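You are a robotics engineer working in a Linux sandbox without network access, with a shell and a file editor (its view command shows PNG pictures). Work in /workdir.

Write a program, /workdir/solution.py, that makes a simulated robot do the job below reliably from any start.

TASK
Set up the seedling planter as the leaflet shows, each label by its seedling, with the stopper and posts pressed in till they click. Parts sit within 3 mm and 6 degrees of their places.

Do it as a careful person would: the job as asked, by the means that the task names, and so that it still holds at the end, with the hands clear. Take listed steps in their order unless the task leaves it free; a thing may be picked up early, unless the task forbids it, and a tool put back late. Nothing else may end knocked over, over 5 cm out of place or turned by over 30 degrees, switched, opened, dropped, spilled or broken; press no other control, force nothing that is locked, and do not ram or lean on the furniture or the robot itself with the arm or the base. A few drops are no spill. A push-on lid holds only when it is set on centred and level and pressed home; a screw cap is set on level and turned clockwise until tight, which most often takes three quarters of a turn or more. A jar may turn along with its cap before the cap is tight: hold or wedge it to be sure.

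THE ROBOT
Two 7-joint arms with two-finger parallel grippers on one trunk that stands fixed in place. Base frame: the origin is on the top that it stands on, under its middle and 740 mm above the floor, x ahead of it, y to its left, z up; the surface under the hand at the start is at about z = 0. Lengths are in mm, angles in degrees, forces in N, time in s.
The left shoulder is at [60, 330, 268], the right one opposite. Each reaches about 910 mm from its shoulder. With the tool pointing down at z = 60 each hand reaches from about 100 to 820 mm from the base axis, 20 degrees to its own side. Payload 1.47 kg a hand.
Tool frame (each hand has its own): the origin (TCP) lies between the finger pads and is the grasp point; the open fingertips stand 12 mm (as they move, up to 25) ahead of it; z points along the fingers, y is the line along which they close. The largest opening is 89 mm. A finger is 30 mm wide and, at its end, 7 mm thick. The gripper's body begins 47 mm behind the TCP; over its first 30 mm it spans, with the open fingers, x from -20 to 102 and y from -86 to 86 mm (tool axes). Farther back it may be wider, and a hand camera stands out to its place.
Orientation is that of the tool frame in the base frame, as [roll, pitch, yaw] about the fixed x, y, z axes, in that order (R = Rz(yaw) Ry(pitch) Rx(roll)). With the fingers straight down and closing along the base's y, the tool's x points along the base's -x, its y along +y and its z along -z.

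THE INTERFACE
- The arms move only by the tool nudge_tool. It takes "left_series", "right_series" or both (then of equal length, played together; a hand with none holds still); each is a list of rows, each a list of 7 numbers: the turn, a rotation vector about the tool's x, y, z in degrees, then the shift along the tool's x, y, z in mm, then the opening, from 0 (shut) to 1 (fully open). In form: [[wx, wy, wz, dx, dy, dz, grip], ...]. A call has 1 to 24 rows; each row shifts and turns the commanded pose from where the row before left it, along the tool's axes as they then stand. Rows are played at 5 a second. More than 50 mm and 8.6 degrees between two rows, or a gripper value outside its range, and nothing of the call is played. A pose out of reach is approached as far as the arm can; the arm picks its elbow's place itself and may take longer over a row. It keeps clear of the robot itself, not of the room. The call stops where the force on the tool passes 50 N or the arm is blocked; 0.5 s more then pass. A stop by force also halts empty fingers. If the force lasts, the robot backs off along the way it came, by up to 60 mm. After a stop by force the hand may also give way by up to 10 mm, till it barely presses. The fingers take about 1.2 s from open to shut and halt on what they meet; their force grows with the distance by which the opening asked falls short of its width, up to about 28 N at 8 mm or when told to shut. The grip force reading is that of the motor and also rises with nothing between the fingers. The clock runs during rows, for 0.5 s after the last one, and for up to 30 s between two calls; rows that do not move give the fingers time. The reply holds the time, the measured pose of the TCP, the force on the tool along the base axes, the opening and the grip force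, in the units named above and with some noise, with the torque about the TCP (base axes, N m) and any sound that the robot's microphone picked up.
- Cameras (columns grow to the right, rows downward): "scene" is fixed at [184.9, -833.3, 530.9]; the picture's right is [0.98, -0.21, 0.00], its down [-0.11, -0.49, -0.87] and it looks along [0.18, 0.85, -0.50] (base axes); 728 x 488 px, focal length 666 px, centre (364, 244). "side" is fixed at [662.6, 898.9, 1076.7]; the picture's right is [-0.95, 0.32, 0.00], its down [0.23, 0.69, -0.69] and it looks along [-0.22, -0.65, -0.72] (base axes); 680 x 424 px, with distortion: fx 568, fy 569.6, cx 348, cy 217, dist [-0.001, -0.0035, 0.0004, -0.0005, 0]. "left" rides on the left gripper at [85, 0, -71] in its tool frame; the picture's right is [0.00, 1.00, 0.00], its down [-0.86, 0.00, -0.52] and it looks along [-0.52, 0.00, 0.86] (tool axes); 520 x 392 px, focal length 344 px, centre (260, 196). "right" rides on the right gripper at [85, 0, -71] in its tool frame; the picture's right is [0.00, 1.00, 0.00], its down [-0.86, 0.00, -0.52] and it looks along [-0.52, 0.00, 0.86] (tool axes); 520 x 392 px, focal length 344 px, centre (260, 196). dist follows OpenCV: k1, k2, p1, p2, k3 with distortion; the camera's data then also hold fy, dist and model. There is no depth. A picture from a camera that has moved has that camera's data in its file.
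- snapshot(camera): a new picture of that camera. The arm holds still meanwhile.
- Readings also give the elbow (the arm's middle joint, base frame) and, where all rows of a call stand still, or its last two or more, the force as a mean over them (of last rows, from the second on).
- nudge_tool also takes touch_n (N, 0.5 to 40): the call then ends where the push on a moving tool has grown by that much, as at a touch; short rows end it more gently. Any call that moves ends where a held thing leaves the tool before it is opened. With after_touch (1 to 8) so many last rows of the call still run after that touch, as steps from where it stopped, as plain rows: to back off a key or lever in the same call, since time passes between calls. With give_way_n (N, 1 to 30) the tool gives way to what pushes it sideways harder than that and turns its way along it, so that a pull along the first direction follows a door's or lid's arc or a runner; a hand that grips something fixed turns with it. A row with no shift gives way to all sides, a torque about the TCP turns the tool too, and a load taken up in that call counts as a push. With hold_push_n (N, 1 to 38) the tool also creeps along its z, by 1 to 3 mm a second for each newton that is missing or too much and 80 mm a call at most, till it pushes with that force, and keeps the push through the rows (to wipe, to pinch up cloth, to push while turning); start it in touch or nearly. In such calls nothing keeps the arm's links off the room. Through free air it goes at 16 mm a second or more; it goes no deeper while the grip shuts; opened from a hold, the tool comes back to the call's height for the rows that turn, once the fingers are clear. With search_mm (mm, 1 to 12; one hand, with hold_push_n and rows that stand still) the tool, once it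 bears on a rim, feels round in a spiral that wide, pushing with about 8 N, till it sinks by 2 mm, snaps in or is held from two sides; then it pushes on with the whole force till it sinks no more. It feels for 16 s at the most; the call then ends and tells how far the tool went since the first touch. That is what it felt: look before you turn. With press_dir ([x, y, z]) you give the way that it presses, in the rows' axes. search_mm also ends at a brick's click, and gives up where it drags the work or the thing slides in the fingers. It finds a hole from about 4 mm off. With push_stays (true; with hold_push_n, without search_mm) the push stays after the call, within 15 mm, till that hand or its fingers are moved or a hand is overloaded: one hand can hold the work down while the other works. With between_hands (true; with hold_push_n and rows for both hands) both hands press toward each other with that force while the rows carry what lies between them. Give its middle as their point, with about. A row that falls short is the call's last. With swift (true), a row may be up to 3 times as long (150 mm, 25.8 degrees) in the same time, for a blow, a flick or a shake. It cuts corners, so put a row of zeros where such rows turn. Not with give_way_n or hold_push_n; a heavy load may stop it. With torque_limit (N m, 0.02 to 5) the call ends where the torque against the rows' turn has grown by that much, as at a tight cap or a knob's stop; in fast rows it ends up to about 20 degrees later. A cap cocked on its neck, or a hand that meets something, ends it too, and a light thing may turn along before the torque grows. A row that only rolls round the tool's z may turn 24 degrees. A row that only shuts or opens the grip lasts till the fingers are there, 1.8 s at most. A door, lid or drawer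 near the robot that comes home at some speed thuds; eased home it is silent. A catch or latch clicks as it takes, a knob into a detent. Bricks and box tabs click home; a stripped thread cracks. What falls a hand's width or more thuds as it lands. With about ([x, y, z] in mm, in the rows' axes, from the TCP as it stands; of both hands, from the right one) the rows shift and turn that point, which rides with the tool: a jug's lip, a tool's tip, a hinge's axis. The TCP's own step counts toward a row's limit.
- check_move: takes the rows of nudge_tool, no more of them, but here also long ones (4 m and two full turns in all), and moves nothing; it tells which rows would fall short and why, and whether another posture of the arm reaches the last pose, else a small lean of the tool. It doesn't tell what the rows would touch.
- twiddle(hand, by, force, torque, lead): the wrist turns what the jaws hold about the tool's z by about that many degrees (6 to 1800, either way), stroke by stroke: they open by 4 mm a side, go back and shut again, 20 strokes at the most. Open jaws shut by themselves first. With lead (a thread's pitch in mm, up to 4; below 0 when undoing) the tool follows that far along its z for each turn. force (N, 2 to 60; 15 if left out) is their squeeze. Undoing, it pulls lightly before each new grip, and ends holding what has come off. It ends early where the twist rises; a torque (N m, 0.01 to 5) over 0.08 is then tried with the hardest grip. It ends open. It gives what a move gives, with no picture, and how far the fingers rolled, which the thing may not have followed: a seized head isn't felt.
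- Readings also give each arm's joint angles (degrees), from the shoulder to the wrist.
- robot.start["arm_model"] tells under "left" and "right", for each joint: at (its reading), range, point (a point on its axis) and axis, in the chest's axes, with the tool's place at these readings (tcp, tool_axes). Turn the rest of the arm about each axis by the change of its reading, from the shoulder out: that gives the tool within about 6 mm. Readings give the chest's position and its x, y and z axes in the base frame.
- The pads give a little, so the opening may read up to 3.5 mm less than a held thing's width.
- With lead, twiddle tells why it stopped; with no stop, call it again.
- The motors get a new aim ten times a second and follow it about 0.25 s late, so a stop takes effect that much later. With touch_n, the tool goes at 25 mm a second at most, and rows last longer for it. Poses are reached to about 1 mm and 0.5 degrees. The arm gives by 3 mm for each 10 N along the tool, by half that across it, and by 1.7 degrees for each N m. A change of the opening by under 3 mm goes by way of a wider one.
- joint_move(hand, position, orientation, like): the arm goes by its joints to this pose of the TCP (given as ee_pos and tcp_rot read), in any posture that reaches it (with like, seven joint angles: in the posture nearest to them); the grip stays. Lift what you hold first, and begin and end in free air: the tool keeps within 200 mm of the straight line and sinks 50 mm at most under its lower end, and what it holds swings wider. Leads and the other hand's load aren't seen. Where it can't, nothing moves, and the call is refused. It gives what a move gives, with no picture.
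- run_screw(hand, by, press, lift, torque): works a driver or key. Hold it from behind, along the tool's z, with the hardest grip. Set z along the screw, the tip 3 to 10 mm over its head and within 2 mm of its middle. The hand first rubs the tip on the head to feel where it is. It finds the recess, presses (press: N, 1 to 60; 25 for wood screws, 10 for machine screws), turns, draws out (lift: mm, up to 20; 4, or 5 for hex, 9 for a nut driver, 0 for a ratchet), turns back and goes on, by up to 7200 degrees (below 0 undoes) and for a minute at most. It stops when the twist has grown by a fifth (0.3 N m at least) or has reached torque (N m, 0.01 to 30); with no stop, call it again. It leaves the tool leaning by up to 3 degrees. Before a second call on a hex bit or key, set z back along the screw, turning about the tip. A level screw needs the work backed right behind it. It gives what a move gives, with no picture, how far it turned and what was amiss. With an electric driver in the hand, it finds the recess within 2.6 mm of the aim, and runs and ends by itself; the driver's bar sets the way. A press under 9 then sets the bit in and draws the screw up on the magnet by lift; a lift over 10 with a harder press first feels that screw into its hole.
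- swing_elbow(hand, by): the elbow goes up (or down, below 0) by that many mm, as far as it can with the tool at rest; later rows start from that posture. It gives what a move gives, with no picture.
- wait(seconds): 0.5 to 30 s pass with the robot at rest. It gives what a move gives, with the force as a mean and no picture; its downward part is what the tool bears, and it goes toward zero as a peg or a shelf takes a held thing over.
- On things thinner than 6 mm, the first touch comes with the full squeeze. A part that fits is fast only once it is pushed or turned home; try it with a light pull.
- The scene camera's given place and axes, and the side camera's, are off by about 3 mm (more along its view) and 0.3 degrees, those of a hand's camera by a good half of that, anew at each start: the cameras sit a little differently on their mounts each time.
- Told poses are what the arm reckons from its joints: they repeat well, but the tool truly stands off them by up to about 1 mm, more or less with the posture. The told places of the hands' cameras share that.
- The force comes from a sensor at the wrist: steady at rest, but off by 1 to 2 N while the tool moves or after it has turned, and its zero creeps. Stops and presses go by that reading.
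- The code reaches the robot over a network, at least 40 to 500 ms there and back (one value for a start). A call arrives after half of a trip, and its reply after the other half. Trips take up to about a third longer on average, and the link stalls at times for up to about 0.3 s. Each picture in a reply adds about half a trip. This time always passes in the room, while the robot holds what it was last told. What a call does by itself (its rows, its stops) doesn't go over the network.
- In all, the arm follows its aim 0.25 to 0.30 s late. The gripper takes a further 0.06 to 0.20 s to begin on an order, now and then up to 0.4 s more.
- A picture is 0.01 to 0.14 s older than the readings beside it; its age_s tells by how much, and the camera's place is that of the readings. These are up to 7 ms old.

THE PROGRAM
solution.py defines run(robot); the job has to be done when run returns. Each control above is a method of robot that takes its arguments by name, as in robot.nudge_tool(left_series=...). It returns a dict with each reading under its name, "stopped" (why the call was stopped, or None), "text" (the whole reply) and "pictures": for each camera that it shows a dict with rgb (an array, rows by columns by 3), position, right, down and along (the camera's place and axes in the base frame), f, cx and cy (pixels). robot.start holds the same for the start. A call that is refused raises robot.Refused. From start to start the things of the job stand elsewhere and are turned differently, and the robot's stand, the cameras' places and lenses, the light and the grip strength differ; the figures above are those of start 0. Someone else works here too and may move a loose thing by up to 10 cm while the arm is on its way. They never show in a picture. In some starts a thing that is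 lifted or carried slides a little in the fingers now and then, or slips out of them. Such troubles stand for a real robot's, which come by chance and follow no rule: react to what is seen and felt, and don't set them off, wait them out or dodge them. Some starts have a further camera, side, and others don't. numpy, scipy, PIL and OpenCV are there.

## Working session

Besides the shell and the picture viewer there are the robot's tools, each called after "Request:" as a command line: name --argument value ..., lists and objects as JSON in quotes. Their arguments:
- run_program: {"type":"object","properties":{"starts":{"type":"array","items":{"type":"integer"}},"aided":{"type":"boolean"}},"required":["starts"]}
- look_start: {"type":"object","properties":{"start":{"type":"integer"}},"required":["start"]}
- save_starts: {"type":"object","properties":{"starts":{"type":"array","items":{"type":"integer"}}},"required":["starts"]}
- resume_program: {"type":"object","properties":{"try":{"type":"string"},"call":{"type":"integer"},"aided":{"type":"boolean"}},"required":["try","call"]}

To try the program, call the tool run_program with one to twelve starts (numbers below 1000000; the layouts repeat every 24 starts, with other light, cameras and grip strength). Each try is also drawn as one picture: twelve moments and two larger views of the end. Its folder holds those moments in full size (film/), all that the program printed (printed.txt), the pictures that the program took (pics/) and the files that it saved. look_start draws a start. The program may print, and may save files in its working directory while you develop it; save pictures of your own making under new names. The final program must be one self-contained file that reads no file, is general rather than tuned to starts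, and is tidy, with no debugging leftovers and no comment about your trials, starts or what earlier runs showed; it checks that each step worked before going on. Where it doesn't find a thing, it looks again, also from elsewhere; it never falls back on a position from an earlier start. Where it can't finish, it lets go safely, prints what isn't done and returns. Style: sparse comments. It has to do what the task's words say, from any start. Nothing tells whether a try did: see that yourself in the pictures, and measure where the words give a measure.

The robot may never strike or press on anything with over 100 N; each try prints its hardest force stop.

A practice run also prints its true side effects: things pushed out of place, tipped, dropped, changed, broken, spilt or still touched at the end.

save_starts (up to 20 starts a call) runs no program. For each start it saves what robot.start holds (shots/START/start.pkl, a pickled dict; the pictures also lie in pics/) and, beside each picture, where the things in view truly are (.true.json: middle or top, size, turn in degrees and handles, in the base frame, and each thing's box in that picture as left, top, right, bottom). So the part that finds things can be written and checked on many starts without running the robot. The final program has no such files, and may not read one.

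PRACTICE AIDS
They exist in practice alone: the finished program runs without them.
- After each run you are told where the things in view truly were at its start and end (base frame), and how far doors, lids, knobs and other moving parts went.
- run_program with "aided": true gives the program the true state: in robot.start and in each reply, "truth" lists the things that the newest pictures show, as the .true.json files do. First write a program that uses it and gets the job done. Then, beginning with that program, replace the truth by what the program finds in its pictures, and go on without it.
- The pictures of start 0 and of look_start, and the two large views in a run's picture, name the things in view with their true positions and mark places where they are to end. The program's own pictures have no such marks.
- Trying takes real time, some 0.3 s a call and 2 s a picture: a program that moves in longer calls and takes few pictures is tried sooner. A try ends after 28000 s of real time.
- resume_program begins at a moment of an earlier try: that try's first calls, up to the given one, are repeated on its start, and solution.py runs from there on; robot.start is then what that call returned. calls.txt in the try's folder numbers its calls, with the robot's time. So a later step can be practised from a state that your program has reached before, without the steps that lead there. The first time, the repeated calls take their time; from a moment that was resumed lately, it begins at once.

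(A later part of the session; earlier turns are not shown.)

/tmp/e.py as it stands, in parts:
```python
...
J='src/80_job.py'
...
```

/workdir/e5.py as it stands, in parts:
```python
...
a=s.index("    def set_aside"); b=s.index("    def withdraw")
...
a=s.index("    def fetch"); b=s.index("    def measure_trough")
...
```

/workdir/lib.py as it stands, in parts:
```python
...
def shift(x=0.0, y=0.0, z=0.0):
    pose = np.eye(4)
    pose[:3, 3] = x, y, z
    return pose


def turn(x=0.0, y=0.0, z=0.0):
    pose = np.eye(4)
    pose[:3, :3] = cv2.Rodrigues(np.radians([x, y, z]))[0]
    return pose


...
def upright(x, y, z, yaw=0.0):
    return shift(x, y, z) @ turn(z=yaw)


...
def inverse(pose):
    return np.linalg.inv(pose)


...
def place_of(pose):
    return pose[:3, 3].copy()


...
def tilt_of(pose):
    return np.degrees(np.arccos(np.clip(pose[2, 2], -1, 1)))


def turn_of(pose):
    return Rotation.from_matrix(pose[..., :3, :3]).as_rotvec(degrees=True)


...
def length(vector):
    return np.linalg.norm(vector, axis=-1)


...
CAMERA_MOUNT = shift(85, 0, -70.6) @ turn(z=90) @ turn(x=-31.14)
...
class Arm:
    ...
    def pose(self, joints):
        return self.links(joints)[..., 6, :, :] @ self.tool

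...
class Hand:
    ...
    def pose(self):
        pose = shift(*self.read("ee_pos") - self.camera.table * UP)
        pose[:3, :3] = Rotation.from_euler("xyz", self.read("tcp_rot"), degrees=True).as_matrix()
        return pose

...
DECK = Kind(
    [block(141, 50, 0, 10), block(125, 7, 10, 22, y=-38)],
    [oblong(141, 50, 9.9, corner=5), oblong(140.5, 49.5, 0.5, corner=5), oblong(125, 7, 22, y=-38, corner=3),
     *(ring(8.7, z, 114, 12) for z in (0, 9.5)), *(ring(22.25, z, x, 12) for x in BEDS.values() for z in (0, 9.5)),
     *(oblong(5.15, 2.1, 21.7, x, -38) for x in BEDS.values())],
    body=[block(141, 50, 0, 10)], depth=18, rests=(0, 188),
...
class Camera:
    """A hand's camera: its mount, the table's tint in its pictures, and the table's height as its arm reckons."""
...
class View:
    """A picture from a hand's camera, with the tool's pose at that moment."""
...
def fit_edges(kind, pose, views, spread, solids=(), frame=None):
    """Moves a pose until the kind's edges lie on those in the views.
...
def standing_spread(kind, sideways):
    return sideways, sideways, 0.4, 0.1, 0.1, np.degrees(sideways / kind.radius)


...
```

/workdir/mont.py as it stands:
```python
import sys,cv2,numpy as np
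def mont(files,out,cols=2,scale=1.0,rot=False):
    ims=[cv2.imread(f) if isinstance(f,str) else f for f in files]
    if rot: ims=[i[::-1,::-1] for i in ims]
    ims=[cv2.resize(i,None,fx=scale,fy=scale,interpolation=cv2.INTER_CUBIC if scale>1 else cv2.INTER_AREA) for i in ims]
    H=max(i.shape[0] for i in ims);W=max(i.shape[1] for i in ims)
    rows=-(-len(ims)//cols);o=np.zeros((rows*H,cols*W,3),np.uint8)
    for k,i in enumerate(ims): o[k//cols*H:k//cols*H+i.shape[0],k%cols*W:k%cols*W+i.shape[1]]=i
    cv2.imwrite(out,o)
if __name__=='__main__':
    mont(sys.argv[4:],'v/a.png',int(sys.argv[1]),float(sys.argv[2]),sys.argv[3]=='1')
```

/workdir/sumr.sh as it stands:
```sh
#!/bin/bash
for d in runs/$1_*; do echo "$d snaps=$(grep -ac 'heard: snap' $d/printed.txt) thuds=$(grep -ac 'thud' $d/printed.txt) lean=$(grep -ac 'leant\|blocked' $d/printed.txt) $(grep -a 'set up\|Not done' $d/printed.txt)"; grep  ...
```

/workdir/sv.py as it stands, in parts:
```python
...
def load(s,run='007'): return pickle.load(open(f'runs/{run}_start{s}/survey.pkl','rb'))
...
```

Request:
run_program --starts '[192,193,194,195,196,197,198,199,200,201]'

```text
start 192: the program ran to its end; ended at 1074 s after 706 calls; force stops 0; side effects: none; picture: runs/023_start192/film.png
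truly, at the start (base frame, mm): planter trough middle [345.0, 38.0, 38.0], turned -95.0 degrees; planter deck middle [492.0, 318.0, 11.0], turned -2.0 degrees; net cup middle [485.0, 48.0, 26.0], turned 75.0 degrees; basil seedling middle [276.0, -304.0, 44.0], turned 119.0 degrees; basil label middle [435.0, -376.0, 26.0], turned -90.0 degrees; net cup middle [198.0, -191.0, 26.0], turned 169.0 degrees; radish seedling middle [362.0, -389.0, 44.0], turned -13.0 degrees; radish label middle [436.0, -216.0, 26.0], turned -90.0 degrees; net cup middle [531.0, -228.0, 26.0], turned 79.0 degrees; squash seedling middle [266.0, -215.0, 44.0], turned -92.0 degrees; squash label middle [435.0, -296.0, 26.0], turned -90.0 degrees; grow light bar middle [191.0, 53.0, 10.0], turned -94.0 degrees; filler stopper middle [254.0, 402.0, 12.0], turned -116.0 degrees; lamp post middle [358.0, 447.0, 95.0], turned -84.0 degrees; lamp post middle [423.0, 454.0, 95.0], turned -84.0 degrees; label holder middle [435.0, -296.0, 9.0], turned -90.0 degrees
truly, at the end (base frame, mm): planter trough middle [345.0, 38.0, 38.0], turned -95.0 degrees; planter deck middle [346.0, 37.0, 69.0], turned -95.0 degrees; net cup middle [354.0, -16.0, 54.0], turned 71.0 degrees; basil seedling middle [367.0, 133.0, 76.0], turned 84.0 degrees; basil label middle [316.0, 137.0, 88.0], turned -95.0 degrees; net cup middle [360.0, 59.0, 54.0], turned 148.0 degrees; radish seedling middle [361.0, 59.0, 76.0], turned 73.0 degrees; radish label middle [310.0, 63.0, 88.0], turned -95.0 degrees; net cup middle [366.0, 133.0, 54.0], turned 103.0 degrees; squash seedling middle [354.0, -16.0, 76.0], turned -83.0 degrees; squash label middle [304.0, -12.0, 88.0], turned -95.0 degrees; grow light bar middle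 [345.0, 38.0, 233.0], turned -95.0 degrees; filler stopper middle [349.0, -77.0, 71.0], turned 104.0 degrees; lamp post middle [358.0, 194.0, 151.0], turned -124.0 degrees; lamp post middle [333.0, -119.0, 151.0], turned -140.0 degrees
The deck is in place.
The stopper is in place.
The net cup is in place.
The net cup is in place.
The net cup is in place.
The basil seedling is in place.
The radish seedling is in place.
The squash seedling is in place.
The basil label is in place.
The radish label is in place.
The squash label is in place.
The post is in place.
The post is in place.
Setting the light bar: it does not go in.
The light bar is in place.
The planter is set up.

start 193: the program ran to its end; ended at 566 s after 291 calls; force stops 0; side effects: planter deck is still touched; picture: runs/023_start193/film.png
truly, at the start (base frame, mm): planter trough middle [335.0, 97.0, 38.0], turned -93.0 degrees; planter deck middle [260.0, 404.0, 11.0], turned -1.0 degrees; net cup middle [462.0, -43.0, 26.0], turned 104.0 degrees; basil seedling middle [362.0, -228.0, 44.0], turned 126.0 degrees; basil label middle [545.0, -284.0, 26.0], turned -61.0 degrees; net cup middle [459.0, 53.0, 26.0], turned -58.0 degrees; radish seedling middle [390.0, -303.0, 44.0], turned 160.0 degrees; radish label middle [468.0, -144.0, 26.0], turned -61.0 degrees; net cup middle [151.0, -187.0, 26.0], turned 167.0 degrees; squash seedling middle [235.0, -168.0, 44.0], turned -125.0 degrees; squash label middle [506.0, -214.0, 26.0], turned -61.0 degrees; grow light bar middle [177.0, 74.0, 10.0], turned -92.0 degrees; filler stopper middle [238.0, 537.0, 12.0], turned 47.0 degrees; lamp post middle [395.0, 525.0, 95.0], turned -106.0 degrees; lamp post middle [458.0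, 508.0, 95.0], turned -106.0 degrees; label holder middle [506.0, -214.0, 9.0], turned -61.0 degrees
truly, at the end (base frame, mm): planter trough middle [335.0, 97.0, 38.0], turned -93.0 degrees; planter deck middle [393.0, -43.0, 301.0], turned -30.0 degrees; net cup middle [462.0, -43.0, 26.0], turned 104.0 degrees; basil seedling middle [362.0, -228.0, 44.0], turned 126.0 degrees; basil label middle [545.0, -284.0, 26.0], turned -61.0 degrees; net cup middle [459.0, 53.0, 26.0], turned -58.0 degrees; radish seedling middle [390.0, -303.0, 44.0], turned 160.0 degrees; radish label middle [468.0, -144.0, 26.0], turned -61.0 degrees; net cup middle [151.0, -187.0, 26.0], turned 167.0 degrees; squash seedling middle [235.0, -168.0, 44.0], turned -125.0 degrees; squash label middle [506.0, -214.0, 26.0], turned -61.0 degrees; grow light bar middle [177.0, 74.0, 10.0], turned -92.0 degrees; filler stopper middle [238.0, 537.0, 12.0], turned 47.0 degrees; lamp post middle [395.0, 525.0, 95.0], turned -106.0 degrees; lamp post middle [458.0, 508.0, 95.0], turned -106.0 degrees; label holder middle [506.0, -214.0, 9.0], turned -61.0 degrees
Setting the deck: it or its place has shifted.
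Setting the deck: it does not go in.
Setting the deck: there is no room to put the deck down.
Setting the deck: there is no room to put the deck down.
Setting the deck: there is no room to put the deck down.
Setting the deck: there is no room to put the deck down.
Setting the deck: there is no room to put the deck down.
Setting the deck: there is no room to put the deck down.
Setting the deck: there is no room to put the deck down.
Setting the deck: there is no room to put the deck down.
Setting the deck: there is no room to put the deck down.
Setting the deck: there is no room to put the deck down.
Setting the deck: there is no room to put the deck down.
Setting the deck: there is no room to put the deck down.
Stopping: the deck could not be set.
Not done: deck, stopper, net cup, net cup, net cup, basil seedling, radish seedling, squash seedling, basil label, radish label, squash label, post, post, light bar.

start 194: the program ran to its end; ended at 928 s after 657 calls; force stops 0; side effects: none; picture: runs/023_start194/film.png
truly, at the start (base frame, mm): planter trough middle [370.0, 109.0, 38.0], turned -87.0 degrees; planter deck middle [371.0, 365.0, 11.0], turned -2.0 degrees; net cup middle [506.0, 116.0, 26.0], turned -162.0 degrees; basil seedling middle [358.0, -236.0, 44.0], turned -128.0 degrees; basil label middle [493.0, -306.0, 26.0], turned -99.0 degrees; net cup middle [99.0, 123.0, 26.0], turned 176.0 degrees; radish seedling middle [346.0, -338.0, 44.0], turned -94.0 degrees; radish label middle [518.0, -148.0, 26.0], turned -99.0 degrees; net cup middle [34.0, -173.0, 26.0], turned 78.0 degrees; squash seedling middle [362.0, -127.0, 44.0], turned 75.0 degrees; squash label middle [505.0, -227.0, 26.0], turned -99.0 degrees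; grow light bar middle [230.0, 83.0, 10.0], turned -88.0 degrees; filler stopper middle [153.0, 477.0, 12.0], turned 138.0 degrees; lamp post middle [299.0, 467.0, 95.0], turned -91.0 degrees; lamp post middle [364.0, 465.0, 95.0], turned -91.0 degrees; leaflet middle [681.0, 2.0, 133.0], turned -94.0 degrees
truly, at the end (base frame, mm): planter trough middle [370.0, 108.0, 38.0], turned -87.0 degrees; planter deck middle [369.0, 109.0, 69.0], turned -87.0 degrees; net cup middle [376.0, 206.0, 54.0], turned -159.0 degrees; basil seedling middle [375.0, 206.0, 76.0], turned -141.0 degrees; basil label middle [326.0, 204.0, 88.0], turned -87.0 degrees; net cup middle [380.0, 132.0, 54.0], turned 137.0 degrees; radish seedling middle [380.0, 132.0, 76.0], turned -2.0 degrees; radish label middle [330.0, 129.0, 88.0], turned -87.0 degrees; net cup middle [384.0, 57.0, 54.0], turned -55.0 degrees; squash seedling middle [384.0, 57.0, 76.0], turned 93.0 degrees; squash label middle [334.0, 54.0, 88.0], turned -86.0 degrees; grow light bar middle [369.0, 109.0, 233.0], turned -87.0 degrees; filler stopper middle [387.0, -4.0, 71.0], turned 45.0 degrees; lamp post middle [361.0, 265.0, 151.0], turned -117.0 degrees; lamp post middle [378.0, -49.0, 151.0], turned -147.0 degrees
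The deck is in place.
The stopper is in place.
The net cup is in place.
The net cup is in place.
The net cup is in place.
The basil seedling is in place.
The radish seedling is in place.
The squash seedling is in place.
The basil label is in place.
The radish label is in place.
The squash label is in place.
The post is in place.
The post is in place.
The light bar is in place.
The planter is set up.

start 195: the program ran to its end; ended at 836 s after 615 calls; force stops 0; side effects: none; picture: runs/023_start195/film.png
truly, at the start (base frame, mm): planter trough middle [338.0, 313.0, 38.0], turned -85.0 degrees; planter deck middle [441.0, 587.0, 11.0], turned -2.0 degrees; net cup middle [288.0, 86.0, 26.0], turned -114.0 degrees; basil seedling middle [376.0, -60.0, 44.0], turned -154.0 degrees; basil label middle [501.0, -127.0, 26.0], turned -82.0 degrees; net cup middle [76.0, 155.0, 26.0], turned -123.0 degrees; radish seedling middle [166.0, -135.0, 44.0], turned -26.0 degrees; radish label middle [479.0, 31.0, 26.0], turned -82.0 degrees; net cup middle [256.0, -47.0, 26.0], turned -115.0 degrees; squash seedling middle [355.0, 63.0, 44.0], turned 178.0 degrees; squash label middle [490.0, -48.0, 26.0], turned -82.0 degrees; grow light bar middle [206.0, 294.0, 10.0], turned -87.0 degrees; filler stopper middle [201.0, 705.0, 12.0], turned 110.0 degrees; lamp post middle [411.0, 708.0, 95.0], turned -79.0 degrees; lamp post middle [474.0, 721.0, 95.0], turned -79.0 degrees; label holder middle [490.0, -48.0, 9.0], turned -82.0 degrees
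truly, at the end (base frame, mm): planter trough middle [338.0, 313.0, 38.0], turned -85.0 degrees; planter deck middle [338.0, 312.0, 69.0], turned -85.0 degrees; net cup middle [355.0, 260.0, 54.0], turned -49.0 degrees; basil seedling middle [343.0, 410.0, 76.0], turned -75.0 degrees; basil label middle [292.0, 405.0, 88.0], turned -85.0 degrees; net cup middle [348.0, 335.0, 54.0], turned -74.0 degrees; radish seedling middle [349.0, 335.0, 76.0], turned -51.0 degrees; radish label middle [299.0, 330.0, 88.0], turned -85.0 degrees; net cup middle [343.0, 410.0, 54.0], turned -107.0 degrees; squash seedling middle [355.0, 260.0, 76.0], turned -161.0 degrees; squash label middle [305.0, 256.0, 88.0], turned -85.0 degrees; grow light bar middle [338.0, 312.0, 233.0], turned -85.0 degrees; filler stopper middle [360.0, 199.0, 71.0], turned -50.0 degrees; lamp post middle [324.0, 469.0, 151.0], turned -100.0 degrees; lamp post middle [352.0, 156.0, 151.0], turned -115.0 degrees
The deck is in place.
The stopper is in place.
Setting the net cup: the net cup is not where it was.
The net cup is in place.
The net cup is in place.
The net cup is in place.
The basil seedling is in place.
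The radish seedling is in place.
The squash seedling is in place.
The basil label is in place.
The radish label is in place.
The squash label is in place.
The post is in place.
The post is in place.
The light bar is in place.
The planter is set up.

start 196: the program ran to its end; ended at 825 s after 605 calls; force stops 0; side effects: none; picture: runs/023_start196/film.png
truly, at the start (base frame, mm): planter trough middle [362.0, 98.0, 38.0], turned -90.0 degrees; planter deck middle [425.0, 341.0, 11.0], turned 2.0 degrees; net cup middle [477.0, -50.0, 26.0], turned 84.0 degrees; basil seedling middle [268.0, -102.0, 44.0], turned 1.0 degrees; basil label middle [450.0, -287.0, 26.0], turned -93.0 degrees; net cup middle [539.0, -292.0, 26.0], turned -4.0 degrees; radish seedling middle [367.0, -216.0, 44.0], turned 110.0 degrees; radish label middle [458.0, -127.0, 26.0], turned -93.0 degrees; net cup middle [90.0, -216.0, 26.0], turned -51.0 degrees; squash seedling middle [348.0, -132.0, 44.0], turned -159.0 degrees; squash label middle [454.0, -207.0, 26.0], turned -93.0 degrees; grow light bar middle [162.0, 34.0, 10.0], turned 100.0 degrees; filler stopper middle [188.0, 497.0, 12.0], turned -128.0 degrees; lamp post middle [349.0, 498.0, 95.0], turned -74.0 degrees; lamp post middle [411.0, 515.0, 95.0], turned -74.0 degrees; label holder middle [454.0, -207.0, 9.0], turned -93.0 degrees
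truly, at the end (base frame, mm): planter trough middle [362.0, 98.0, 38.0], turned -90.0 degrees; planter deck middle [362.0, 98.0, 69.0], turned -91.0 degrees; net cup middle [374.0, 45.0, 54.0], turned 67.0 degrees; basil seedling middle [376.0, 195.0, 76.0], turned -45.0 degrees; basil label middle [326.0, 196.0, 88.0], turned -91.0 degrees; net cup middle [376.0, 195.0, 54.0], turned -5.0 degrees; radish seedling middle [375.0, 120.0, 76.0], turned 110.0 degrees; radish label middle [325.0, 121.0, 88.0], turned -91.0 degrees; net cup middle [375.0, 120.0, 54.0], turned -158.0 degrees; squash seedling middle [374.0, 45.0, 76.0], turned -161.0 degrees; squash label middle [324.0, 46.0, 88.0], turned -90.0 degrees; grow light bar middle [362.0, 98.0, 233.0], turned 89.0 degrees; filler stopper middle [373.0, -16.0, 71.0], turned 111.0 degrees; lamp post middle [364.0, 255.0, 151.0], turned -135.0 degrees; lamp post middle [361.0, -59.0, 151.0], turned -136.0 degrees
The deck is in place.
The stopper is in place.
The net cup is in place.
The net cup is in place.
The net cup is in place.
The basil seedling is in place.
The radish seedling is in place.
The squash seedling is in place.
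The basil label is in place.
The radish label is in place.
The squash label is in place.
The post is in place.
The post is in place.
The light bar is in place.
The planter is set up.

start 197: the program ran to its end; ended at 1144 s after 675 calls; force stops 0; side effects: none; picture: runs/023_start197/film.png
truly, at the start (base frame, mm): planter trough middle [357.0, -31.0, 38.0], turned -58.0 degrees; planter deck middle [364.0, 234.0, 11.0], turned -1.0 degrees; net cup middle [395.0, -541.0, 26.0], turned 158.0 degrees; basil seedling middle [391.0, -260.0, 44.0], turned 62.0 degrees; basil label middle [483.0, -466.0, 26.0], turned -100.0 degrees; net cup middle [31.0, -209.0, 26.0], turned 111.0 degrees; radish seedling middle [345.0, -444.0, 44.0], turned -171.0 degrees; radish label middle [512.0, -308.0, 26.0], turned -100.0 degrees; net cup middle [192.0, -467.0, 26.0], turned 167.0 degrees; squash seedling middle [323.0, -324.0, 44.0], turned -84.0 degrees; squash label middle [498.0, -387.0, 26.0], turned -100.0 degrees; grow light bar middle [145.0, -27.0, 10.0], turned 97.0 degrees; filler stopper middle [200.0, 402.0, 12.0], turned 76.0 degrees; lamp post middle [375.0, 342.0, 95.0], turned -84.0 degrees; lamp post middle [440.0, 349.0, 95.0], turned -84.0 degrees; leaflet middle [697.0, 49.0, 133.0], turned -86.0 degrees
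truly, at the end (base frame, mm): planter trough middle [357.0, -31.0, 38.0], turned -58.0 degrees; planter deck middle [357.0, -32.0, 69.0], turned -58.0 degrees; net cup middle [316.0, 57.0, 54.0], turned -125.0 degrees; basil seedling middle [316.0, 58.0, 76.0], turned 96.0 degrees; basil label middle [274.0, 30.0, 88.0], turned -58.0 degrees; net cup middle [396.0, -70.0, 54.0], turned 8.0 degrees; radish seedling middle [357.0, -7.0, 76.0], turned -4.0 degrees; radish label middle [313.0, -34.0, 88.0], turned -58.0 degrees; net cup middle [356.0, -7.0, 54.0], turned -131.0 degrees; squash seedling middle [396.0, -71.0, 76.0], turned 8.0 degrees; squash label middle [353.0, -98.0, 88.0], turned -58.0 degrees; grow light bar middle [357.0, -31.0, 233.0], turned 122.0 degrees; filler stopper middle [428.0, -122.0, 71.0], turned -12.0 degrees; lamp post middle [273.0, 102.0, 151.0], turned -133.0 degrees; lamp post middle [441.0, -164.0, 151.0], turned -148.0 degrees
The deck is in place.
The stopper is in place.
The net cup is in place.
The net cup is in place.
The net cup is in place.
The basil seedling is in place.
The radish seedling is in place.
The squash seedling is in place.
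The basil label is in place.
The radish label is in place.
The squash label is in place.
The post is in place.
The post is in place.
The light bar is in place.
The planter is set up.

start 198: the program ran to its end; ended at 1152 s after 609 calls; force stops 0; side effects: none; picture: runs/023_start198/film.png
truly, at the start (base frame, mm): planter trough middle [380.0, 100.0, 38.0], turned -77.0 degrees; planter deck middle [303.0, 373.0, 11.0], turned -1.0 degrees; net cup middle [119.0, 151.0, 26.0], turned -31.0 degrees; basil seedling middle [258.0, -225.0, 44.0], turned 16.0 degrees; basil label middle [471.0, -338.0, 26.0], turned -92.0 degrees; net cup middle [180.0, -271.0, 26.0], turned -25.0 degrees; radish seedling middle [291.0, -284.0, 44.0], turned -21.0 degrees; radish label middle [478.0, -178.0, 26.0], turned -92.0 degrees; net cup middle [74.0, -86.0, 26.0], turned 88.0 degrees; squash seedling middle [240.0, -123.0, 44.0], turned 75.0 degrees; squash label middle [475.0, -258.0, 26.0], turned -92.0 degrees; grow light bar middle [223.0, 108.0, 10.0], turned -96.0 degrees; filler stopper middle [310.0, 557.0, 12.0], turned 108.0 degrees; lamp post middle [233.0, 477.0, 95.0], turned -91.0 degrees; lamp post middle [298.0, 476.0, 95.0], turned -91.0 degrees; leaflet middle [674.0, 212.0, 133.0], turned -99.0 degrees
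truly, at the end (base frame, mm): planter trough middle [380.0, 100.0, 38.0], turned -77.0 degrees; planter deck middle [380.0, 100.0, 69.0], turned -77.0 degrees; net cup middle [370.0, 198.0, 54.0], turned 41.0 degrees; basil seedling middle [370.0, 198.0, 76.0], turned -60.0 degrees; basil label middle [321.0, 186.0, 88.0], turned -77.0 degrees; net cup middle [387.0, 124.0, 54.0], turned -103.0 degrees; radish seedling middle [387.0, 124.0, 76.0], turned 7.0 degrees; radish label middle [338.0, 113.0, 88.0], turned -77.0 degrees; net cup middle [404.0, 51.0, 54.0], turned 146.0 degrees; squash seedling middle [404.0, 51.0, 76.0], turned 59.0 degrees; squash label middle [354.0, 40.0, 88.0], turned -77.0 degrees; grow light bar middle [381.0, 100.0, 233.0], turned -77.0 degrees; filler stopper middle [417.0, -8.0, 71.0], turned -14.0 degrees; lamp post middle [345.0, 253.0, 151.0], turned -152.0 degrees; lamp post middle [416.0, -53.0, 151.0], turned -137.0 degrees
The deck is in place.
The stopper is in place.
The net cup is in place.
The net cup is in place.
The net cup is in place.
The basil seedling is in place.
The radish seedling is in place.
The squash seedling is in place.
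The basil label is in place.
The radish label is in place.
The squash label is in place.
The post is in place.
The post is in place.
The light bar is in place.
The planter is set up.

start 199: the program ran to its end; ended at 1009 s after 614 calls; force stops 0; side effects: none; picture: runs/023_start199/film.png
truly, at the start (base frame, mm): planter trough middle [409.0, 112.0, 38.0], turned 59.0 degrees; planter deck middle [383.0, 375.0, 11.0], turned 0.0 degrees; net cup middle [70.0, -141.0, 26.0], turned -71.0 degrees; basil seedling middle [229.0, -240.0, 44.0], turned -106.0 degrees; basil label middle [451.0, -290.0, 26.0], turned -96.0 degrees; net cup middle [552.0, -379.0, 26.0], turned 124.0 degrees; radish seedling middle [304.0, -203.0, 44.0], turned 127.0 degrees; radish label middle [467.0, -131.0, 26.0], turned -96.0 degrees; net cup middle [295.0, -367.0, 26.0], turned -35.0 degrees; squash seedling middle [300.0, -111.0, 44.0], turned -61.0 degrees; squash label middle [459.0, -210.0, 26.0], turned -96.0 degrees; grow light bar middle [148.0, 98.0, 10.0], turned -110.0 degrees; filler stopper middle [283.0, 548.0, 12.0], turned -139.0 degrees; lamp post middle [432.0, 489.0, 95.0], turned -101.0 degrees; lamp post middle [496.0, 477.0, 95.0], turned -101.0 degrees; leaflet middle [679.0, 179.0, 133.0], turned -85.0 degrees
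truly, at the end (base frame, mm): planter trough middle [409.0, 111.0, 38.0], turned 59.0 degrees; planter deck middle [410.0, 112.0, 69.0], turned 59.0 degrees; net cup middle [350.0, 35.0, 54.0], turned -162.0 degrees; basil seedling middle [350.0, 35.0, 76.0], turned -121.0 degrees; basil label middle [393.0, 10.0, 88.0], turned 60.0 degrees; net cup middle [427.0, 164.0, 54.0], turned -73.0 degrees; radish seedling middle [388.0, 100.0, 76.0], turned 112.0 degrees; radish label middle [431.0, 74.0, 88.0], turned 60.0 degrees; net cup middle [388.0, 100.0, 54.0], turned -49.0 degrees; squash seedling middle [427.0, 163.0, 76.0], turned 74.0 degrees; squash label middle [470.0, 138.0, 88.0], turned 59.0 degrees; grow light bar middle [409.0, 111.0, 233.0], turned -121.0 degrees; filler stopper middle [458.0, 216.0, 71.0], turned -79.0 degrees; lamp post middle [329.0, -23.0, 151.0], turned -166.0 degrees; lamp post middle [490.0, 246.0, 151.0], turned -91.0 degrees
The deck is in place.
The stopper is in place.
The net cup is in place.
The net cup is in place.
The net cup is in place.
The basil seedling is in place.
The radish seedling is in place.
The squash seedling is in place.
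The basil label is in place.
The radish label is in place.
The squash label is in place.
The post is in place.
The post is in place.
The light bar is in place.
The planter is set up.

start 200: the program ran to its end; ended at 1095 s after 664 calls; force stops 0; side effects: none; picture: runs/023_start200/film.png
truly, at the start (base frame, mm): planter trough middle [348.0, -3.0, 38.0], turned -104.0 degrees; planter deck middle [344.0, 269.0, 11.0], turned 8.0 degrees; net cup middle [266.0, -442.0, 26.0], turned -25.0 degrees; basil seedling middle [336.0, -275.0, 44.0], turned -83.0 degrees; basil label middle [412.0, -432.0, 26.0], turned -106.0 degrees; net cup middle [562.0, -253.0, 26.0], turned -78.0 degrees; radish seedling middle [433.0, -514.0, 44.0], turned -93.0 degrees; radish label middle [456.0, -278.0, 26.0], turned -106.0 degrees; net cup middle [167.0, -357.0, 26.0], turned 58.0 degrees; squash seedling middle [232.0, -250.0, 44.0], turned 164.0 degrees; squash label middle [434.0, -355.0, 26.0], turned -106.0 degrees; grow light bar middle [97.0, -11.0, 10.0], turned -85.0 degrees; filler stopper middle [293.0, 475.0, 12.0], turned 44.0 degrees; lamp post middle [315.0, 395.0, 95.0], turned -93.0 degrees; lamp post middle [380.0, 392.0, 95.0], turned -93.0 degrees; label holder middle [434.0, -355.0, 9.0], turned -106.0 degrees
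truly, at the end (base frame, mm): planter trough middle [348.0, -3.0, 38.0], turned -104.0 degrees; planter deck middle [348.0, -2.0, 69.0], turned -104.0 degrees; net cup middle [346.0, -56.0, 54.0], turned -40.0 degrees; basil seedling middle [383.0, 90.0, 76.0], turned -67.0 degrees; basil label middle [334.0, 102.0, 88.0], turned -104.0 degrees; net cup middle [365.0, 16.0, 54.0], turned -91.0 degrees; radish seedling middle [364.0, 16.0, 76.0], turned 42.0 degrees; radish label middle [316.0, 29.0, 88.0], turned -104.0 degrees; net cup middle [383.0, 90.0, 54.0], turned 31.0 degrees; squash seedling middle [346.0, -56.0, 76.0], turned -150.0 degrees; squash label middle [298.0, -44.0, 88.0], turned -104.0 degrees; grow light bar middle [348.0, -3.0, 233.0], turned 76.0 degrees; filler stopper middle [332.0, -115.0, 71.0], turned -119.0 degrees; lamp post middle [385.0, 150.0, 151.0], turned -149.0 degrees; lamp post middle [311.0, -155.0, 151.0], turned -134.0 degrees
The deck is in place.
The stopper is in place.
The net cup is in place.
The net cup is in place.
The net cup is in place.
The basil seedling is in place.
The radish seedling is in place.
The squash seedling is in place.
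The basil label is in place.
The radish label is in place.
The squash label is in place.
The post is in place.
The post is in place.
Setting the light bar: the right arm finds no way to [100. -41. 171.].
Setting the light bar: it does not go in.
The light bar is in place.
The planter is set up.

start 201: the program ran to its end; ended at 836 s after 592 calls; force stops 0; side effects: none; picture: runs/023_start201/film.png
truly, at the start (base frame, mm): planter trough middle [417.0, -90.0, 38.0], turned -95.0 degrees; planter deck middle [380.0, 173.0, 11.0], turned 0.0 degrees; net cup middle [400.0, -617.0, 26.0], turned 36.0 degrees; basil seedling middle [492.0, -332.0, 44.0], turned 1.0 degrees; basil label middle [438.0, -500.0, 26.0], turned -90.0 degrees; net cup middle [181.0, -464.0, 26.0], turned -57.0 degrees; radish seedling middle [379.0, -382.0, 44.0], turned 95.0 degrees; radish label middle [438.0, -340.0, 26.0], turned -90.0 degrees; net cup middle [584.0, -423.0, 26.0], turned 44.0 degrees; squash seedling middle [271.0, -324.0, 44.0], turned 141.0 degrees; squash label middle [438.0, -420.0, 26.0], turned -90.0 degrees; grow light bar middle [189.0, -146.0, 10.0], turned 86.0 degrees; filler stopper middle [191.0, 295.0, 12.0], turned -14.0 degrees; lamp post middle [355.0, 304.0, 95.0], turned -100.0 degrees; lamp post middle [419.0, 293.0, 95.0], turned -100.0 degrees; label holder middle [438.0, -420.0, 9.0], turned -90.0 degrees
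truly, at the end (base frame, mm): planter trough middle [416.0, -91.0, 38.0], turned -95.0 degrees; planter deck middle [417.0, -91.0, 69.0], turned -95.0 degrees; net cup middle [438.0, 5.0, 54.0], turned 105.0 degrees; basil seedling middle [439.0, 5.0, 76.0], turned 85.0 degrees; basil label middle [388.0, 9.0, 88.0], turned -95.0 degrees; net cup middle [431.0, -70.0, 54.0], turned -34.0 degrees; radish seedling middle [431.0, -70.0, 76.0], turned -180.0 degrees; radish label middle [381.0, -66.0, 88.0], turned -95.0 degrees; net cup middle [424.0, -145.0, 54.0], turned 69.0 degrees; squash seedling middle [425.0, -145.0, 76.0], turned 150.0 degrees; squash label middle [374.0, -141.0, 88.0], turned -95.0 degrees; grow light bar middle [416.0, -90.0, 233.0], turned 85.0 degrees; filler stopper middle [418.0, -206.0, 71.0], turned 101.0 degrees; lamp post middle [430.0, 66.0, 151.0], turned -140.0 degrees; lamp post middle [402.0, -247.0, 151.0], turned -140.0 degrees
The deck is in place.
The stopper is in place.
The net cup is in place.
The net cup is in place.
The net cup is in place.
The basil seedling is in place.
The radish seedling is in place.
The squash seedling is in place.
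The basil label is in place.
The radish label is in place.
The squash label is in place.
The post is in place.
The post is in place.
The light bar is in place.
The planter is set up.
```

```bash
cd /workdir; ./sumr.sh 023; cat runs/023_start192/printed.txt | head -30; head -5 runs/023_start192/calls.txt
```

```text
runs/023_start192 snaps=0 thuds=0 lean=0 The planter is set up.
Setting the light bar: it does not go in.
runs/023_start193 snaps=0 thuds=0 lean=0 Not done: deck, stopper, net cup, net cup, net cup, basil seedling, radish seedling, squash seedling, basil label, radish label, squash label, post, post, light bar.
Setting the deck: it or its place has shifted.
Setting the deck: it does not go in.
Setting the deck: there is no room to put the deck down.
Setting the deck: there is no room to put the deck down.
Setting the deck: there is no room to put the deck down.
Setting the deck: there is no room to put the deck down.
Setting the deck: there is no room to put the deck down.
Setting the deck: there is no room to put the deck down.
Setting the deck: there is no room to put the deck down.
Setting the deck: there is no room to put the deck down.
Setting the deck: there is no room to put the deck down.
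Setting the deck: there is no room to put the deck down.
Setting the deck: there is no room to put the deck down.
Setting the deck: there is no room to put the deck down.
Stopping: the deck could not be set.
runs/023_start194 snaps=0 thuds=0 lean=0 The planter is set up.
runs/023_start195 snaps=0 thuds=0 lean=0 The planter is set up.
Setting the net cup: the net cup is not where it was.
runs/023_start196 snaps=0 thuds=0 lean=0 The planter is set up.
runs/023_start197 snaps=0 thuds=0 lean=0 The planter is set up.
runs/023_start198 snaps=0 thuds=0 lean=0 The planter is set up.
runs/023_start199 snaps=0 thuds=0 lean=0 The planter is set up.
runs/023_start200 snaps=0 thuds=0 lean=0 The planter is set up.
Setting the light bar: the right arm finds no way to [100. -41. 171.].
Setting the light bar: it does not go in.
runs/023_start201 snaps=0 thuds=0 lean=0 The planter is set up.
The deck is in place.
The stopper is in place.
The net cup is in place.
The net cup is in place.
The net cup is in place.
The basil seedling is in place.
The radish seedling is in place.
The squash seedling is in place.
The basil label is in place.
The radish label is in place.
The squash label is in place.
The post is in place.
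The post is in place.
Setting the light bar: it does not go in.
The light bar is in place.
The planter is set up.
1 1.1 s nudge_tool
2 2.0 s nudge_tool
3 3.5 s nudge_tool
4 5.0 s nudge_tool
5 6.5 s nudge_tool
```

```bash
cd /workdir && ls runs/023_start193/pics | grep png | tr '\n' ' '; cat > t_m.py <<'E'
import cv2,numpy as np,glob,sys,json
d=sys.argv[1]; F=[f for f in sorted(glob.glob(d+'/pics/*.png'),key=lambda f:int(f.split('/')[-1].split('_')[0])) if '/000_' not in f]
F=F[int(sys.argv[2]):int(sys.argv[3])]; ims=[]
for f in F:
    im=cv2.resize(cv2.imread(f),(390,294),interpolation=cv2.INTER_AREA); J=json.load(open(f[:-3]+'json')); R=np.array([J['right'],J['down'],J['along']]).T
    cv2.putText(im,f.split('/')[-1][:-4]+' '+str(np.round(J['position']).astype(int)),(5,20),0,.55,(0,255,255),2); ims.append(im)
while len(ims)%4: ims.append(0*ims[0])
cv2.imwrite('v/a.png',np.vstack([np.hstack(ims[i:i+4]) for i in range(0,len(ims),4)]))
E
./py t_m.py runs/023_start193 14 30
```

```text
000_left.png 000_right.png 000_scene.png 000_side.png 081_right.png 085_right.png 088_right.png 092_right.png 095_right.png 099_right.png 104_right.png 109_left.png 112_left.png 116_left.png 119_left.png 123_left.png 126_left.png 131_left.png 136_left.png 139_left.png 144_left.png 148_left.png 157_left.png 162_left.png 166_left.png 170_left.png 185_left.png 188_left.png 202_left.png 206_left.png 215_left.png 218_left.png 232_left.png 236_left.png 249_left.png 253_left.png 257_left.png 260_left.png 264_left.png 267_left.png 271_left.png 274_left.png 278_left.png 281_left.png 284_left.png 288_left.png 291_left.png 294_left.png 298_left.png 301_left.png 304_left.png 308_left.png 311_left.png 314_left.png 318_left.png 321_left.png 324_left.png 328_left.png 331_left.png 334_left.png 
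```

View /workdir/v/a.png

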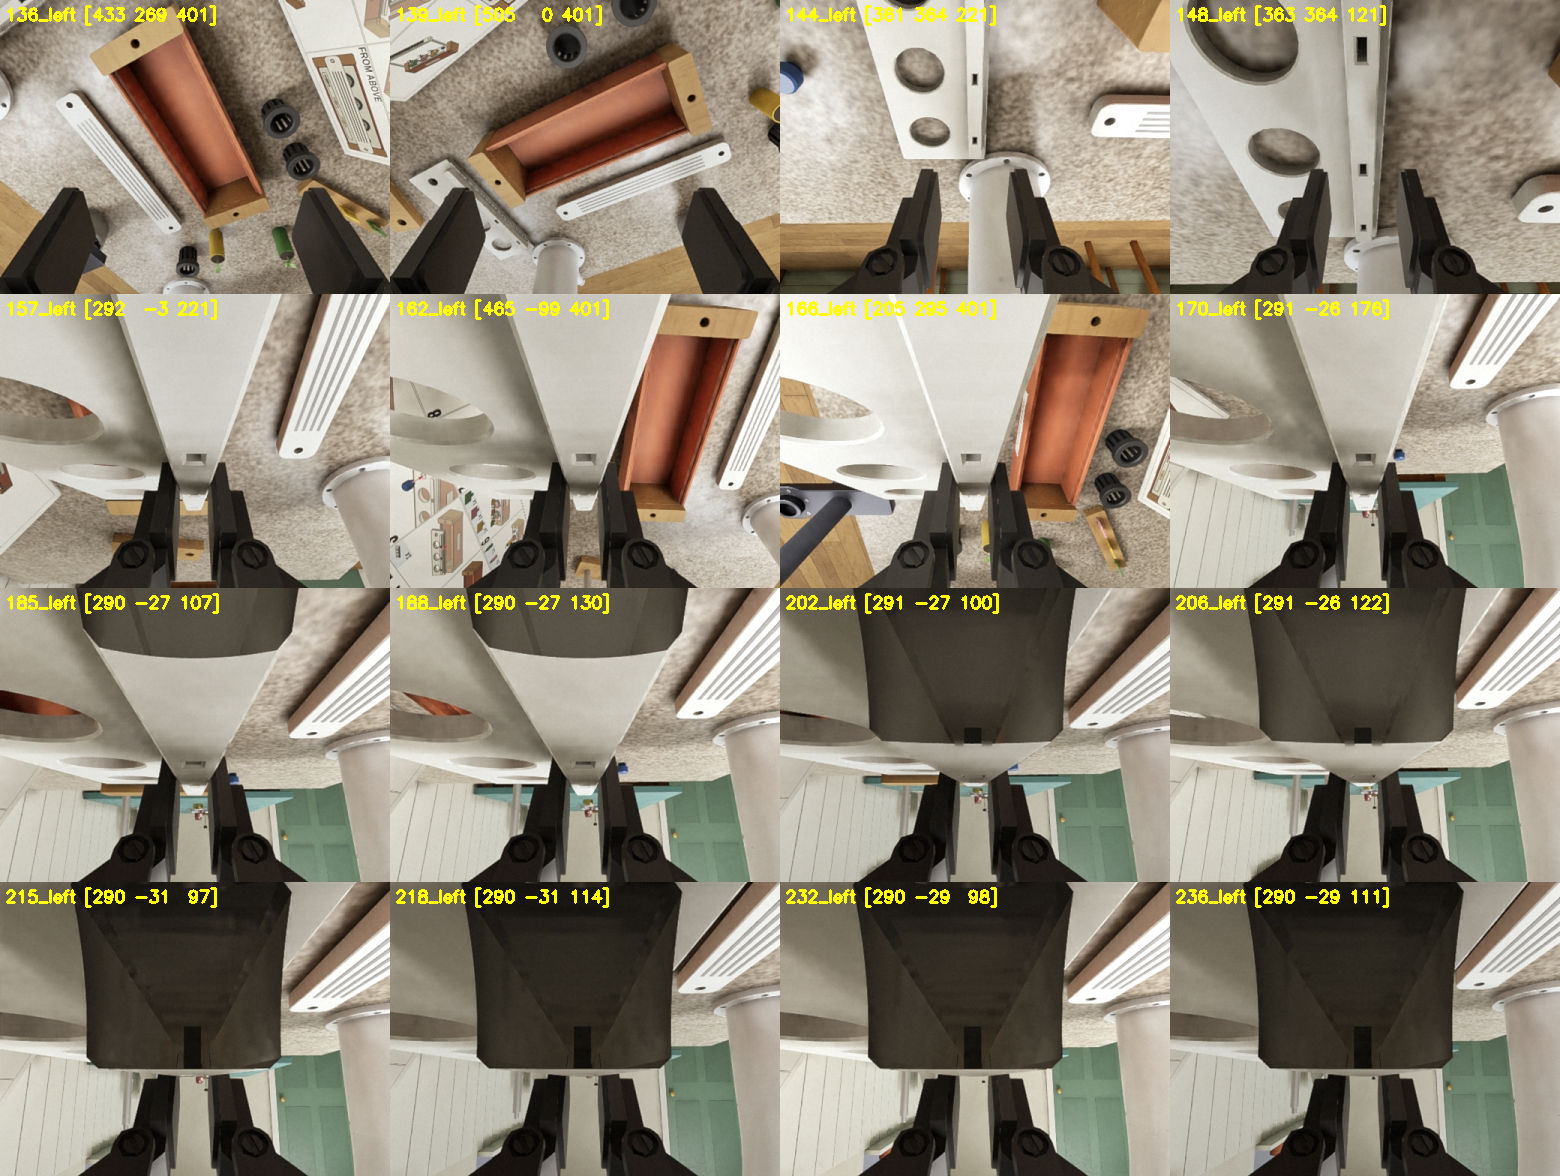

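View /workdir/runs/023_start193/film.png

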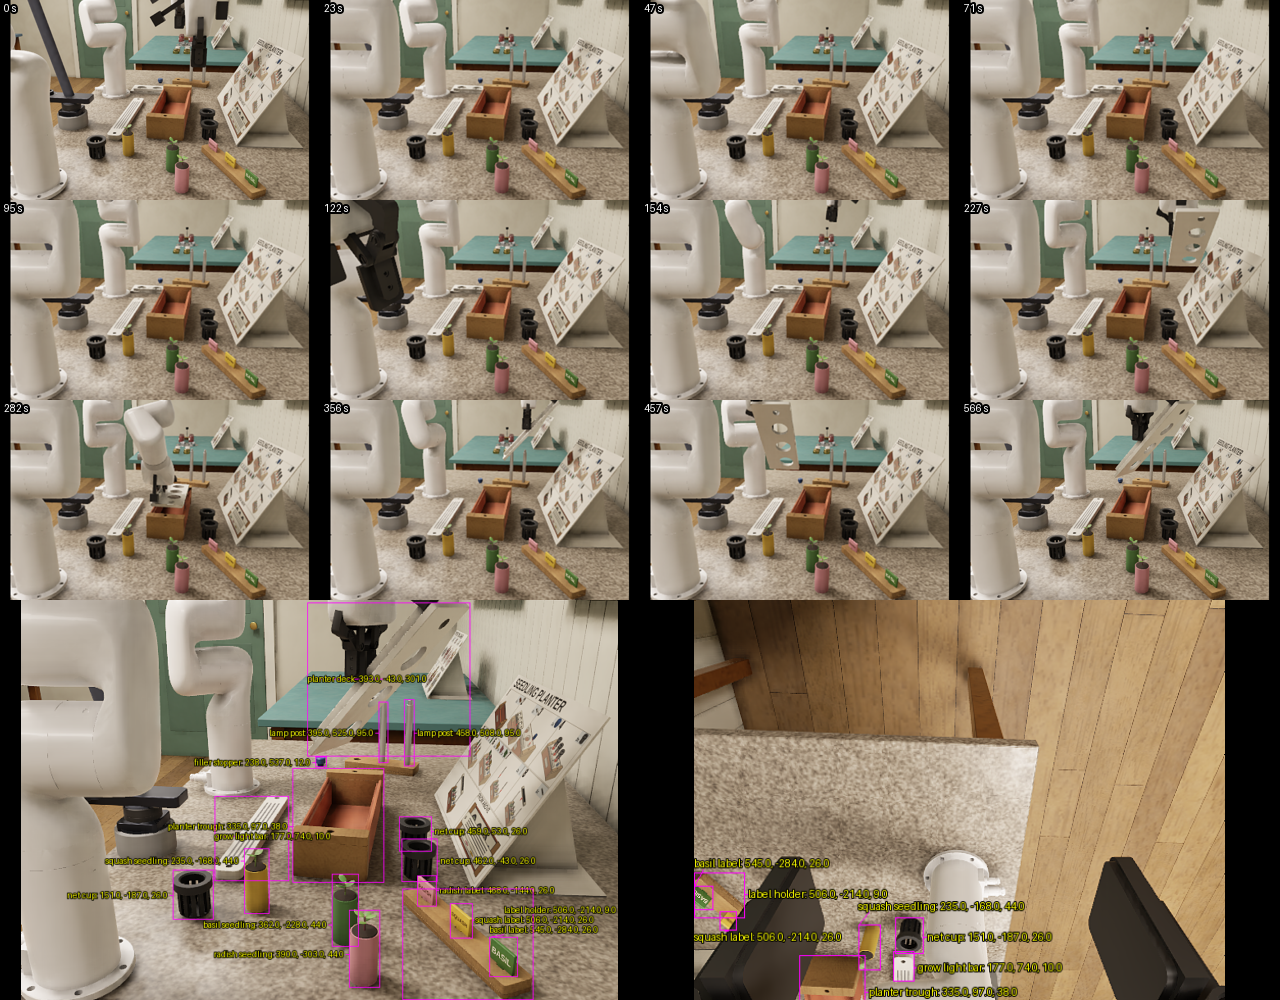

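```bash
cd /workdir && cat data.py | head -50; cat > t_d.py <<'E'
from data import *
import json,types
def V(n,gap=14):
    f=f'runs/023_start193/pics/{n}_left.png'; pic=json.load(open(f[:-3]+'json')); pic['rgb']=cv2.imread(f)[:,:,::-1]
    C=shift(*pic['position']); C[:3,:3]=Rotation.from_matrix(np.array([pic['right'],pic['down'],pic['along']]).T).as_matrix()
    return View(pic,C@inverse(CAMERA_MOUNT),Camera(),gap)
if __name__=='__main__':
  v=V(148,32); f=fit_edges(DECK,upright(260,404,0,-1),[v,V(144,32)],standing_spread(DECK,2)); print(f.share,place_of(f.pose))
  g=min(DECK.grips,key=lambda g:length(turn_of(inverse(f.pose@g.tool)@v.tool))+length(place_of(f.pose@g.tool-v.tool)[:2])); hold=inverse(g.tool); print(g.cost,place_of(g.tool))
  for n in (157,162,166,170,185,188,202,215,232,249,253):
    v=V(n); pads=v.tool@shift(z=15); out=[]
    for swing in range(-36,37,6):
        F=fit_edges(DECK,pads@turn(y=swing)@shift(z=-15)@hold,[v],(2,.6,5,.5,6,.4),(),pads); d=shift(z=-15)@inverse(v.tool)@F.pose@inverse(hold)@shift(z=15)
        out.append((round(F.found*F.share,1),swing,int(F.found),F.shown,place_of(d).round(1).tolist(),turn_of(d).round(1).tolist()))
    print(n,place_of(v.tool).round(1),'tilt',round(180-tilt_of(v.tool),1)); [print('   ',o) for o in sorted(out)[::-1][:3]]
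E
./py t_d.py
```

```text
from lib import *
import pickle,os,time
from mont import mont
np.set_printoptions(precision=2,suppress=True,linewidth=170)
exec(open('dev_truth.py').read())
RUNS=['007_start%d'%s for s in(5,7,10,16,19,20,21,23)]+['008_start%d'%s for s in(0,1,14)]
def told(pic):
    T=shift(*pic['position']); T[:3,:3]=Rotation.from_matrix(np.array([pic['right'],pic['down'],pic['along']]).T).as_matrix(); return T
HANDS=('left','right'); SIDE=dict(left=1,right=-1)
def views(run):
    d=pickle.load(open(f'runs/{run}/survey.pkl','rb')); out=[]; cal=pickle.load(open(f'runs/{run}/cal.pkl','rb'))
    for h in HANDS:
        cam=Camera(); cam.mount,cam.table=cal[h]; vs=[]
        for s in d['shots']:
            if s['hand']==h:
                v=View(s['pic'],shift(z=-cam.table)@s['pose'],cam,s['gap']); v.tag=s.get('tag','survey'); v.hand=h; v.truth=s['truth']; v.joints=s['joints']; vs.append(v)
        cam.tint=np.median([v.grey/v.grey[1] for v in vs if v.tag=='survey'],0); out+=vs
    return out
def all_true(VS): return true_things({(t['name'],tuple(np.round(np.array(t['centre'])/3))):t for s in VS for t in s.truth}.values())
def six(T): return np.r_[place_of(T),turn_of(T)]
def draw(v,kind,pose,solids=(),size=480,pad=12,box=None,gamma=.8):
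    P=kind.visible_edges(pose,v,solids); uv=v.project(P)
    if box is None:
        if not len(P): return np.zeros((size,size,3),np.uint8)
        lo,hi=uv.min((0,1))-pad,uv.max((0,1))+pad; c=(lo+hi)/2; w=(hi-lo).max()
    else: c,w=np.array(box[:2]),box[2]
    k=size/w; g=(np.arange(size)-size/2)/k
    im=(255*(sample(v.rgb,np.stack(np.meshgrid(g+c[0],g+c[1]),-1)).clip(0,255)/255)**gamma).astype(np.uint8)[:,:,::-1].copy()
    for p in ((uv-c)*k+size/2)[:,1::2].reshape(-1,2): cv2.circle(im,tuple(np.rint(p*8).astype(int).tolist()),6,(255,255,0),-1,cv2.LINE_AA,3)
    return im
NAMES=['planter deck','filler stopper']+['net cup']*3+[n+' seedling' for n in BEDS]+[n+' label' for n in BEDS]+['lamp post']*2+['grow light bar']
def target(v,name=None):
    T=true_things(v.truth); name=name or NAMES[int(v.tag.split()[0])]
    c=[t for t in T if t.name==name]
    if not c: return None,None
    t=min(c,key=lambda t:length(place_of(t.pose)[:2]-place_of(v.tool)[:2]))
    return t,[s for o in T if o is not t for s in o.solids()]
0.8614457831325302 [263.19 405.05   0.47]
7.5 [  2.47 -38.    39.5 ]
157 [297.4  97.5 174.3] tilt 14.8
    (np.float64(21.5), 24, 42, 82, [0.1, -0.6, 4.4], [0.2, 24.4, 0.3])
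    (np.float64(21.5), 18, 42, 82, [0.0, -0.6, 4.4], [0.2, 24.4, 0.3])
    (np.float64(3.3), 12, 16, 77, [0.4, 0.1, -4.2], [-0.1, 15.6, -0.3])
162 [464.8 -14.3 330.6] tilt 0.2
    (np.float64(23.6), 24, 44, 82, [-1.4, -0.5, 5.6], [0.3, 24.5, 0.2])
    (np.float64(18.3), 12, 38, 79, [-1.1, -0.3, 5.1], [0.2, 24.6, 0.1])
    (np.float64(14.8), 18, 35, 83, [-0.2, -0.5, 4.7], [0.2, 24.4, 0.2])
166 [204.8 209.5 330.6] tilt 0.2
    (np.float64(20.5), 24, 41, 82, [0.1, -0.7, 4.4], [0.3, 24.5, 0.2])
    (np.float64(10.3), 18, 29, 82, [1.4, -0.5, 3.6], [0.1, 24.3, -0.0])
    (np.float64(3.1), 12, 16, 83, [-0.2, -0.3, -0.4], [-0.4, 17.0, 0.2])
170 [296.4  84.3 174.9] tilt 39.3
    (np.float64(35.6), 24, 54, 82, [-1.2, -0.5, 5.4], [0.2, 24.6, 0.1])
    (np.float64(33.4), 18, 52, 81, [-1.2, -0.4, 5.5], [0.2, 24.5, 0.0])
    (np.float64(17.6), 12, 38, 82, [-0.2, 0.0, 4.2], [-0.3, 24.1, 0.1])
185 [296.4  83.3 106.9] tilt 39.5
    (np.float64(29.3), 30, 44, 66, [-1.4, -0.5, 6.7], [0.2, 28.1, -0.1])
    (np.float64(28.1), 24, 44, 69, [-1.5, -0.5, 6.7], [0.1, 28.0, 0.0])
    (np.float64(8.0), 18, 12, 18, [-0.4, -0.1, -2.4], [0.0, 30.5, -0.1])
188 [296.4  83.4 129.6] tilt 39.4
    (np.float64(25.6), 24, 42, 69, [-1.5, -0.4, 6.8], [0.2, 28.1, -0.1])
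    (np.float64(24.2), 30, 40, 66, [-1.2, -0.4, 6.4], [0.2, 28.2, -0.0])
    (np.float64(11.7), 18, 29, 72, [1.6, 0.1, 3.6], [-0.0, 26.9, -0.4])
202 [296.7  82.8 106.2] tilt 43.1
    (np.float64(17.8), 30, 26, 38, [2.0, -0.5, 4.1], [0.2, 31.7, -0.1])
    (np.float64(4.7), 12, 20, 85, [2.6, -0.2, 4.2], [-0.6, 22.4, -0.0])
    (np.float64(1.5), 6, 11, 83, [0.6, -0.0, 0.1], [-0.5, 18.8, -0.2])
215 [296.2  78.4 109.6] tilt 46.1
    (np.float64(17.1), 24, 18, 19, [1.6, -0.0, 8.4], [-0.0, 34.6, -0.0])
    (np.float64(0.2), 12, 4, 70, [0.1, 0.1, -3.9], [-0.1, -1.0, -0.2])
    (np.float64(0.2), 6, 4, 67, [-0.1, 0.1, -3.8], [0.1, -1.1, -0.0])
232 [295.6  79.9 113.2] tilt 47.7
    (np.float64(5.8), 24, 12, 25, [1.1, -0.1, 6.0], [0.2, 32.9, -0.2])
    (np.float64(0.5), 6, 6, 71, [-0.3, 0.5, -3.5], [-0.2, -1.7, -0.4])
    (np.float64(0.5), 0, 6, 72, [0.2, 0.2, -4.0], [-0.0, -0.3, 0.0])
249 [297.3  77.  117.7] tilt 49.8
    (np.float64(0.5), 0, 6, 71, [-1.0, 0.3, -2.6], [-0.1, -2.1, -0.2])
    (np.float64(0.3), 6, 5, 72, [-0.9, 0.3, -2.3], [-0.2, -0.8, -0.2])
    (np.float64(0.3), -6, 5, 72, [-1.1, 0.3, -2.0], [-0.1, -1.0, -0.2])
253 [297.2  77.  130. ] tilt 49.9
    (np.float64(0.5), 12, 6, 75, [0.2, 0.3, -3.3], [-0.1, 0.8, -0.2])
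    (np.float64(0.5), -6, 6, 70, [-0.7, 0.3, -2.8], [-0.1, -1.2, -0.2])
    (np.float64(0.4), 0, 5, 71, [-0.4, 0.5, -3.4], [-0.2, -2.3, -0.4])
```

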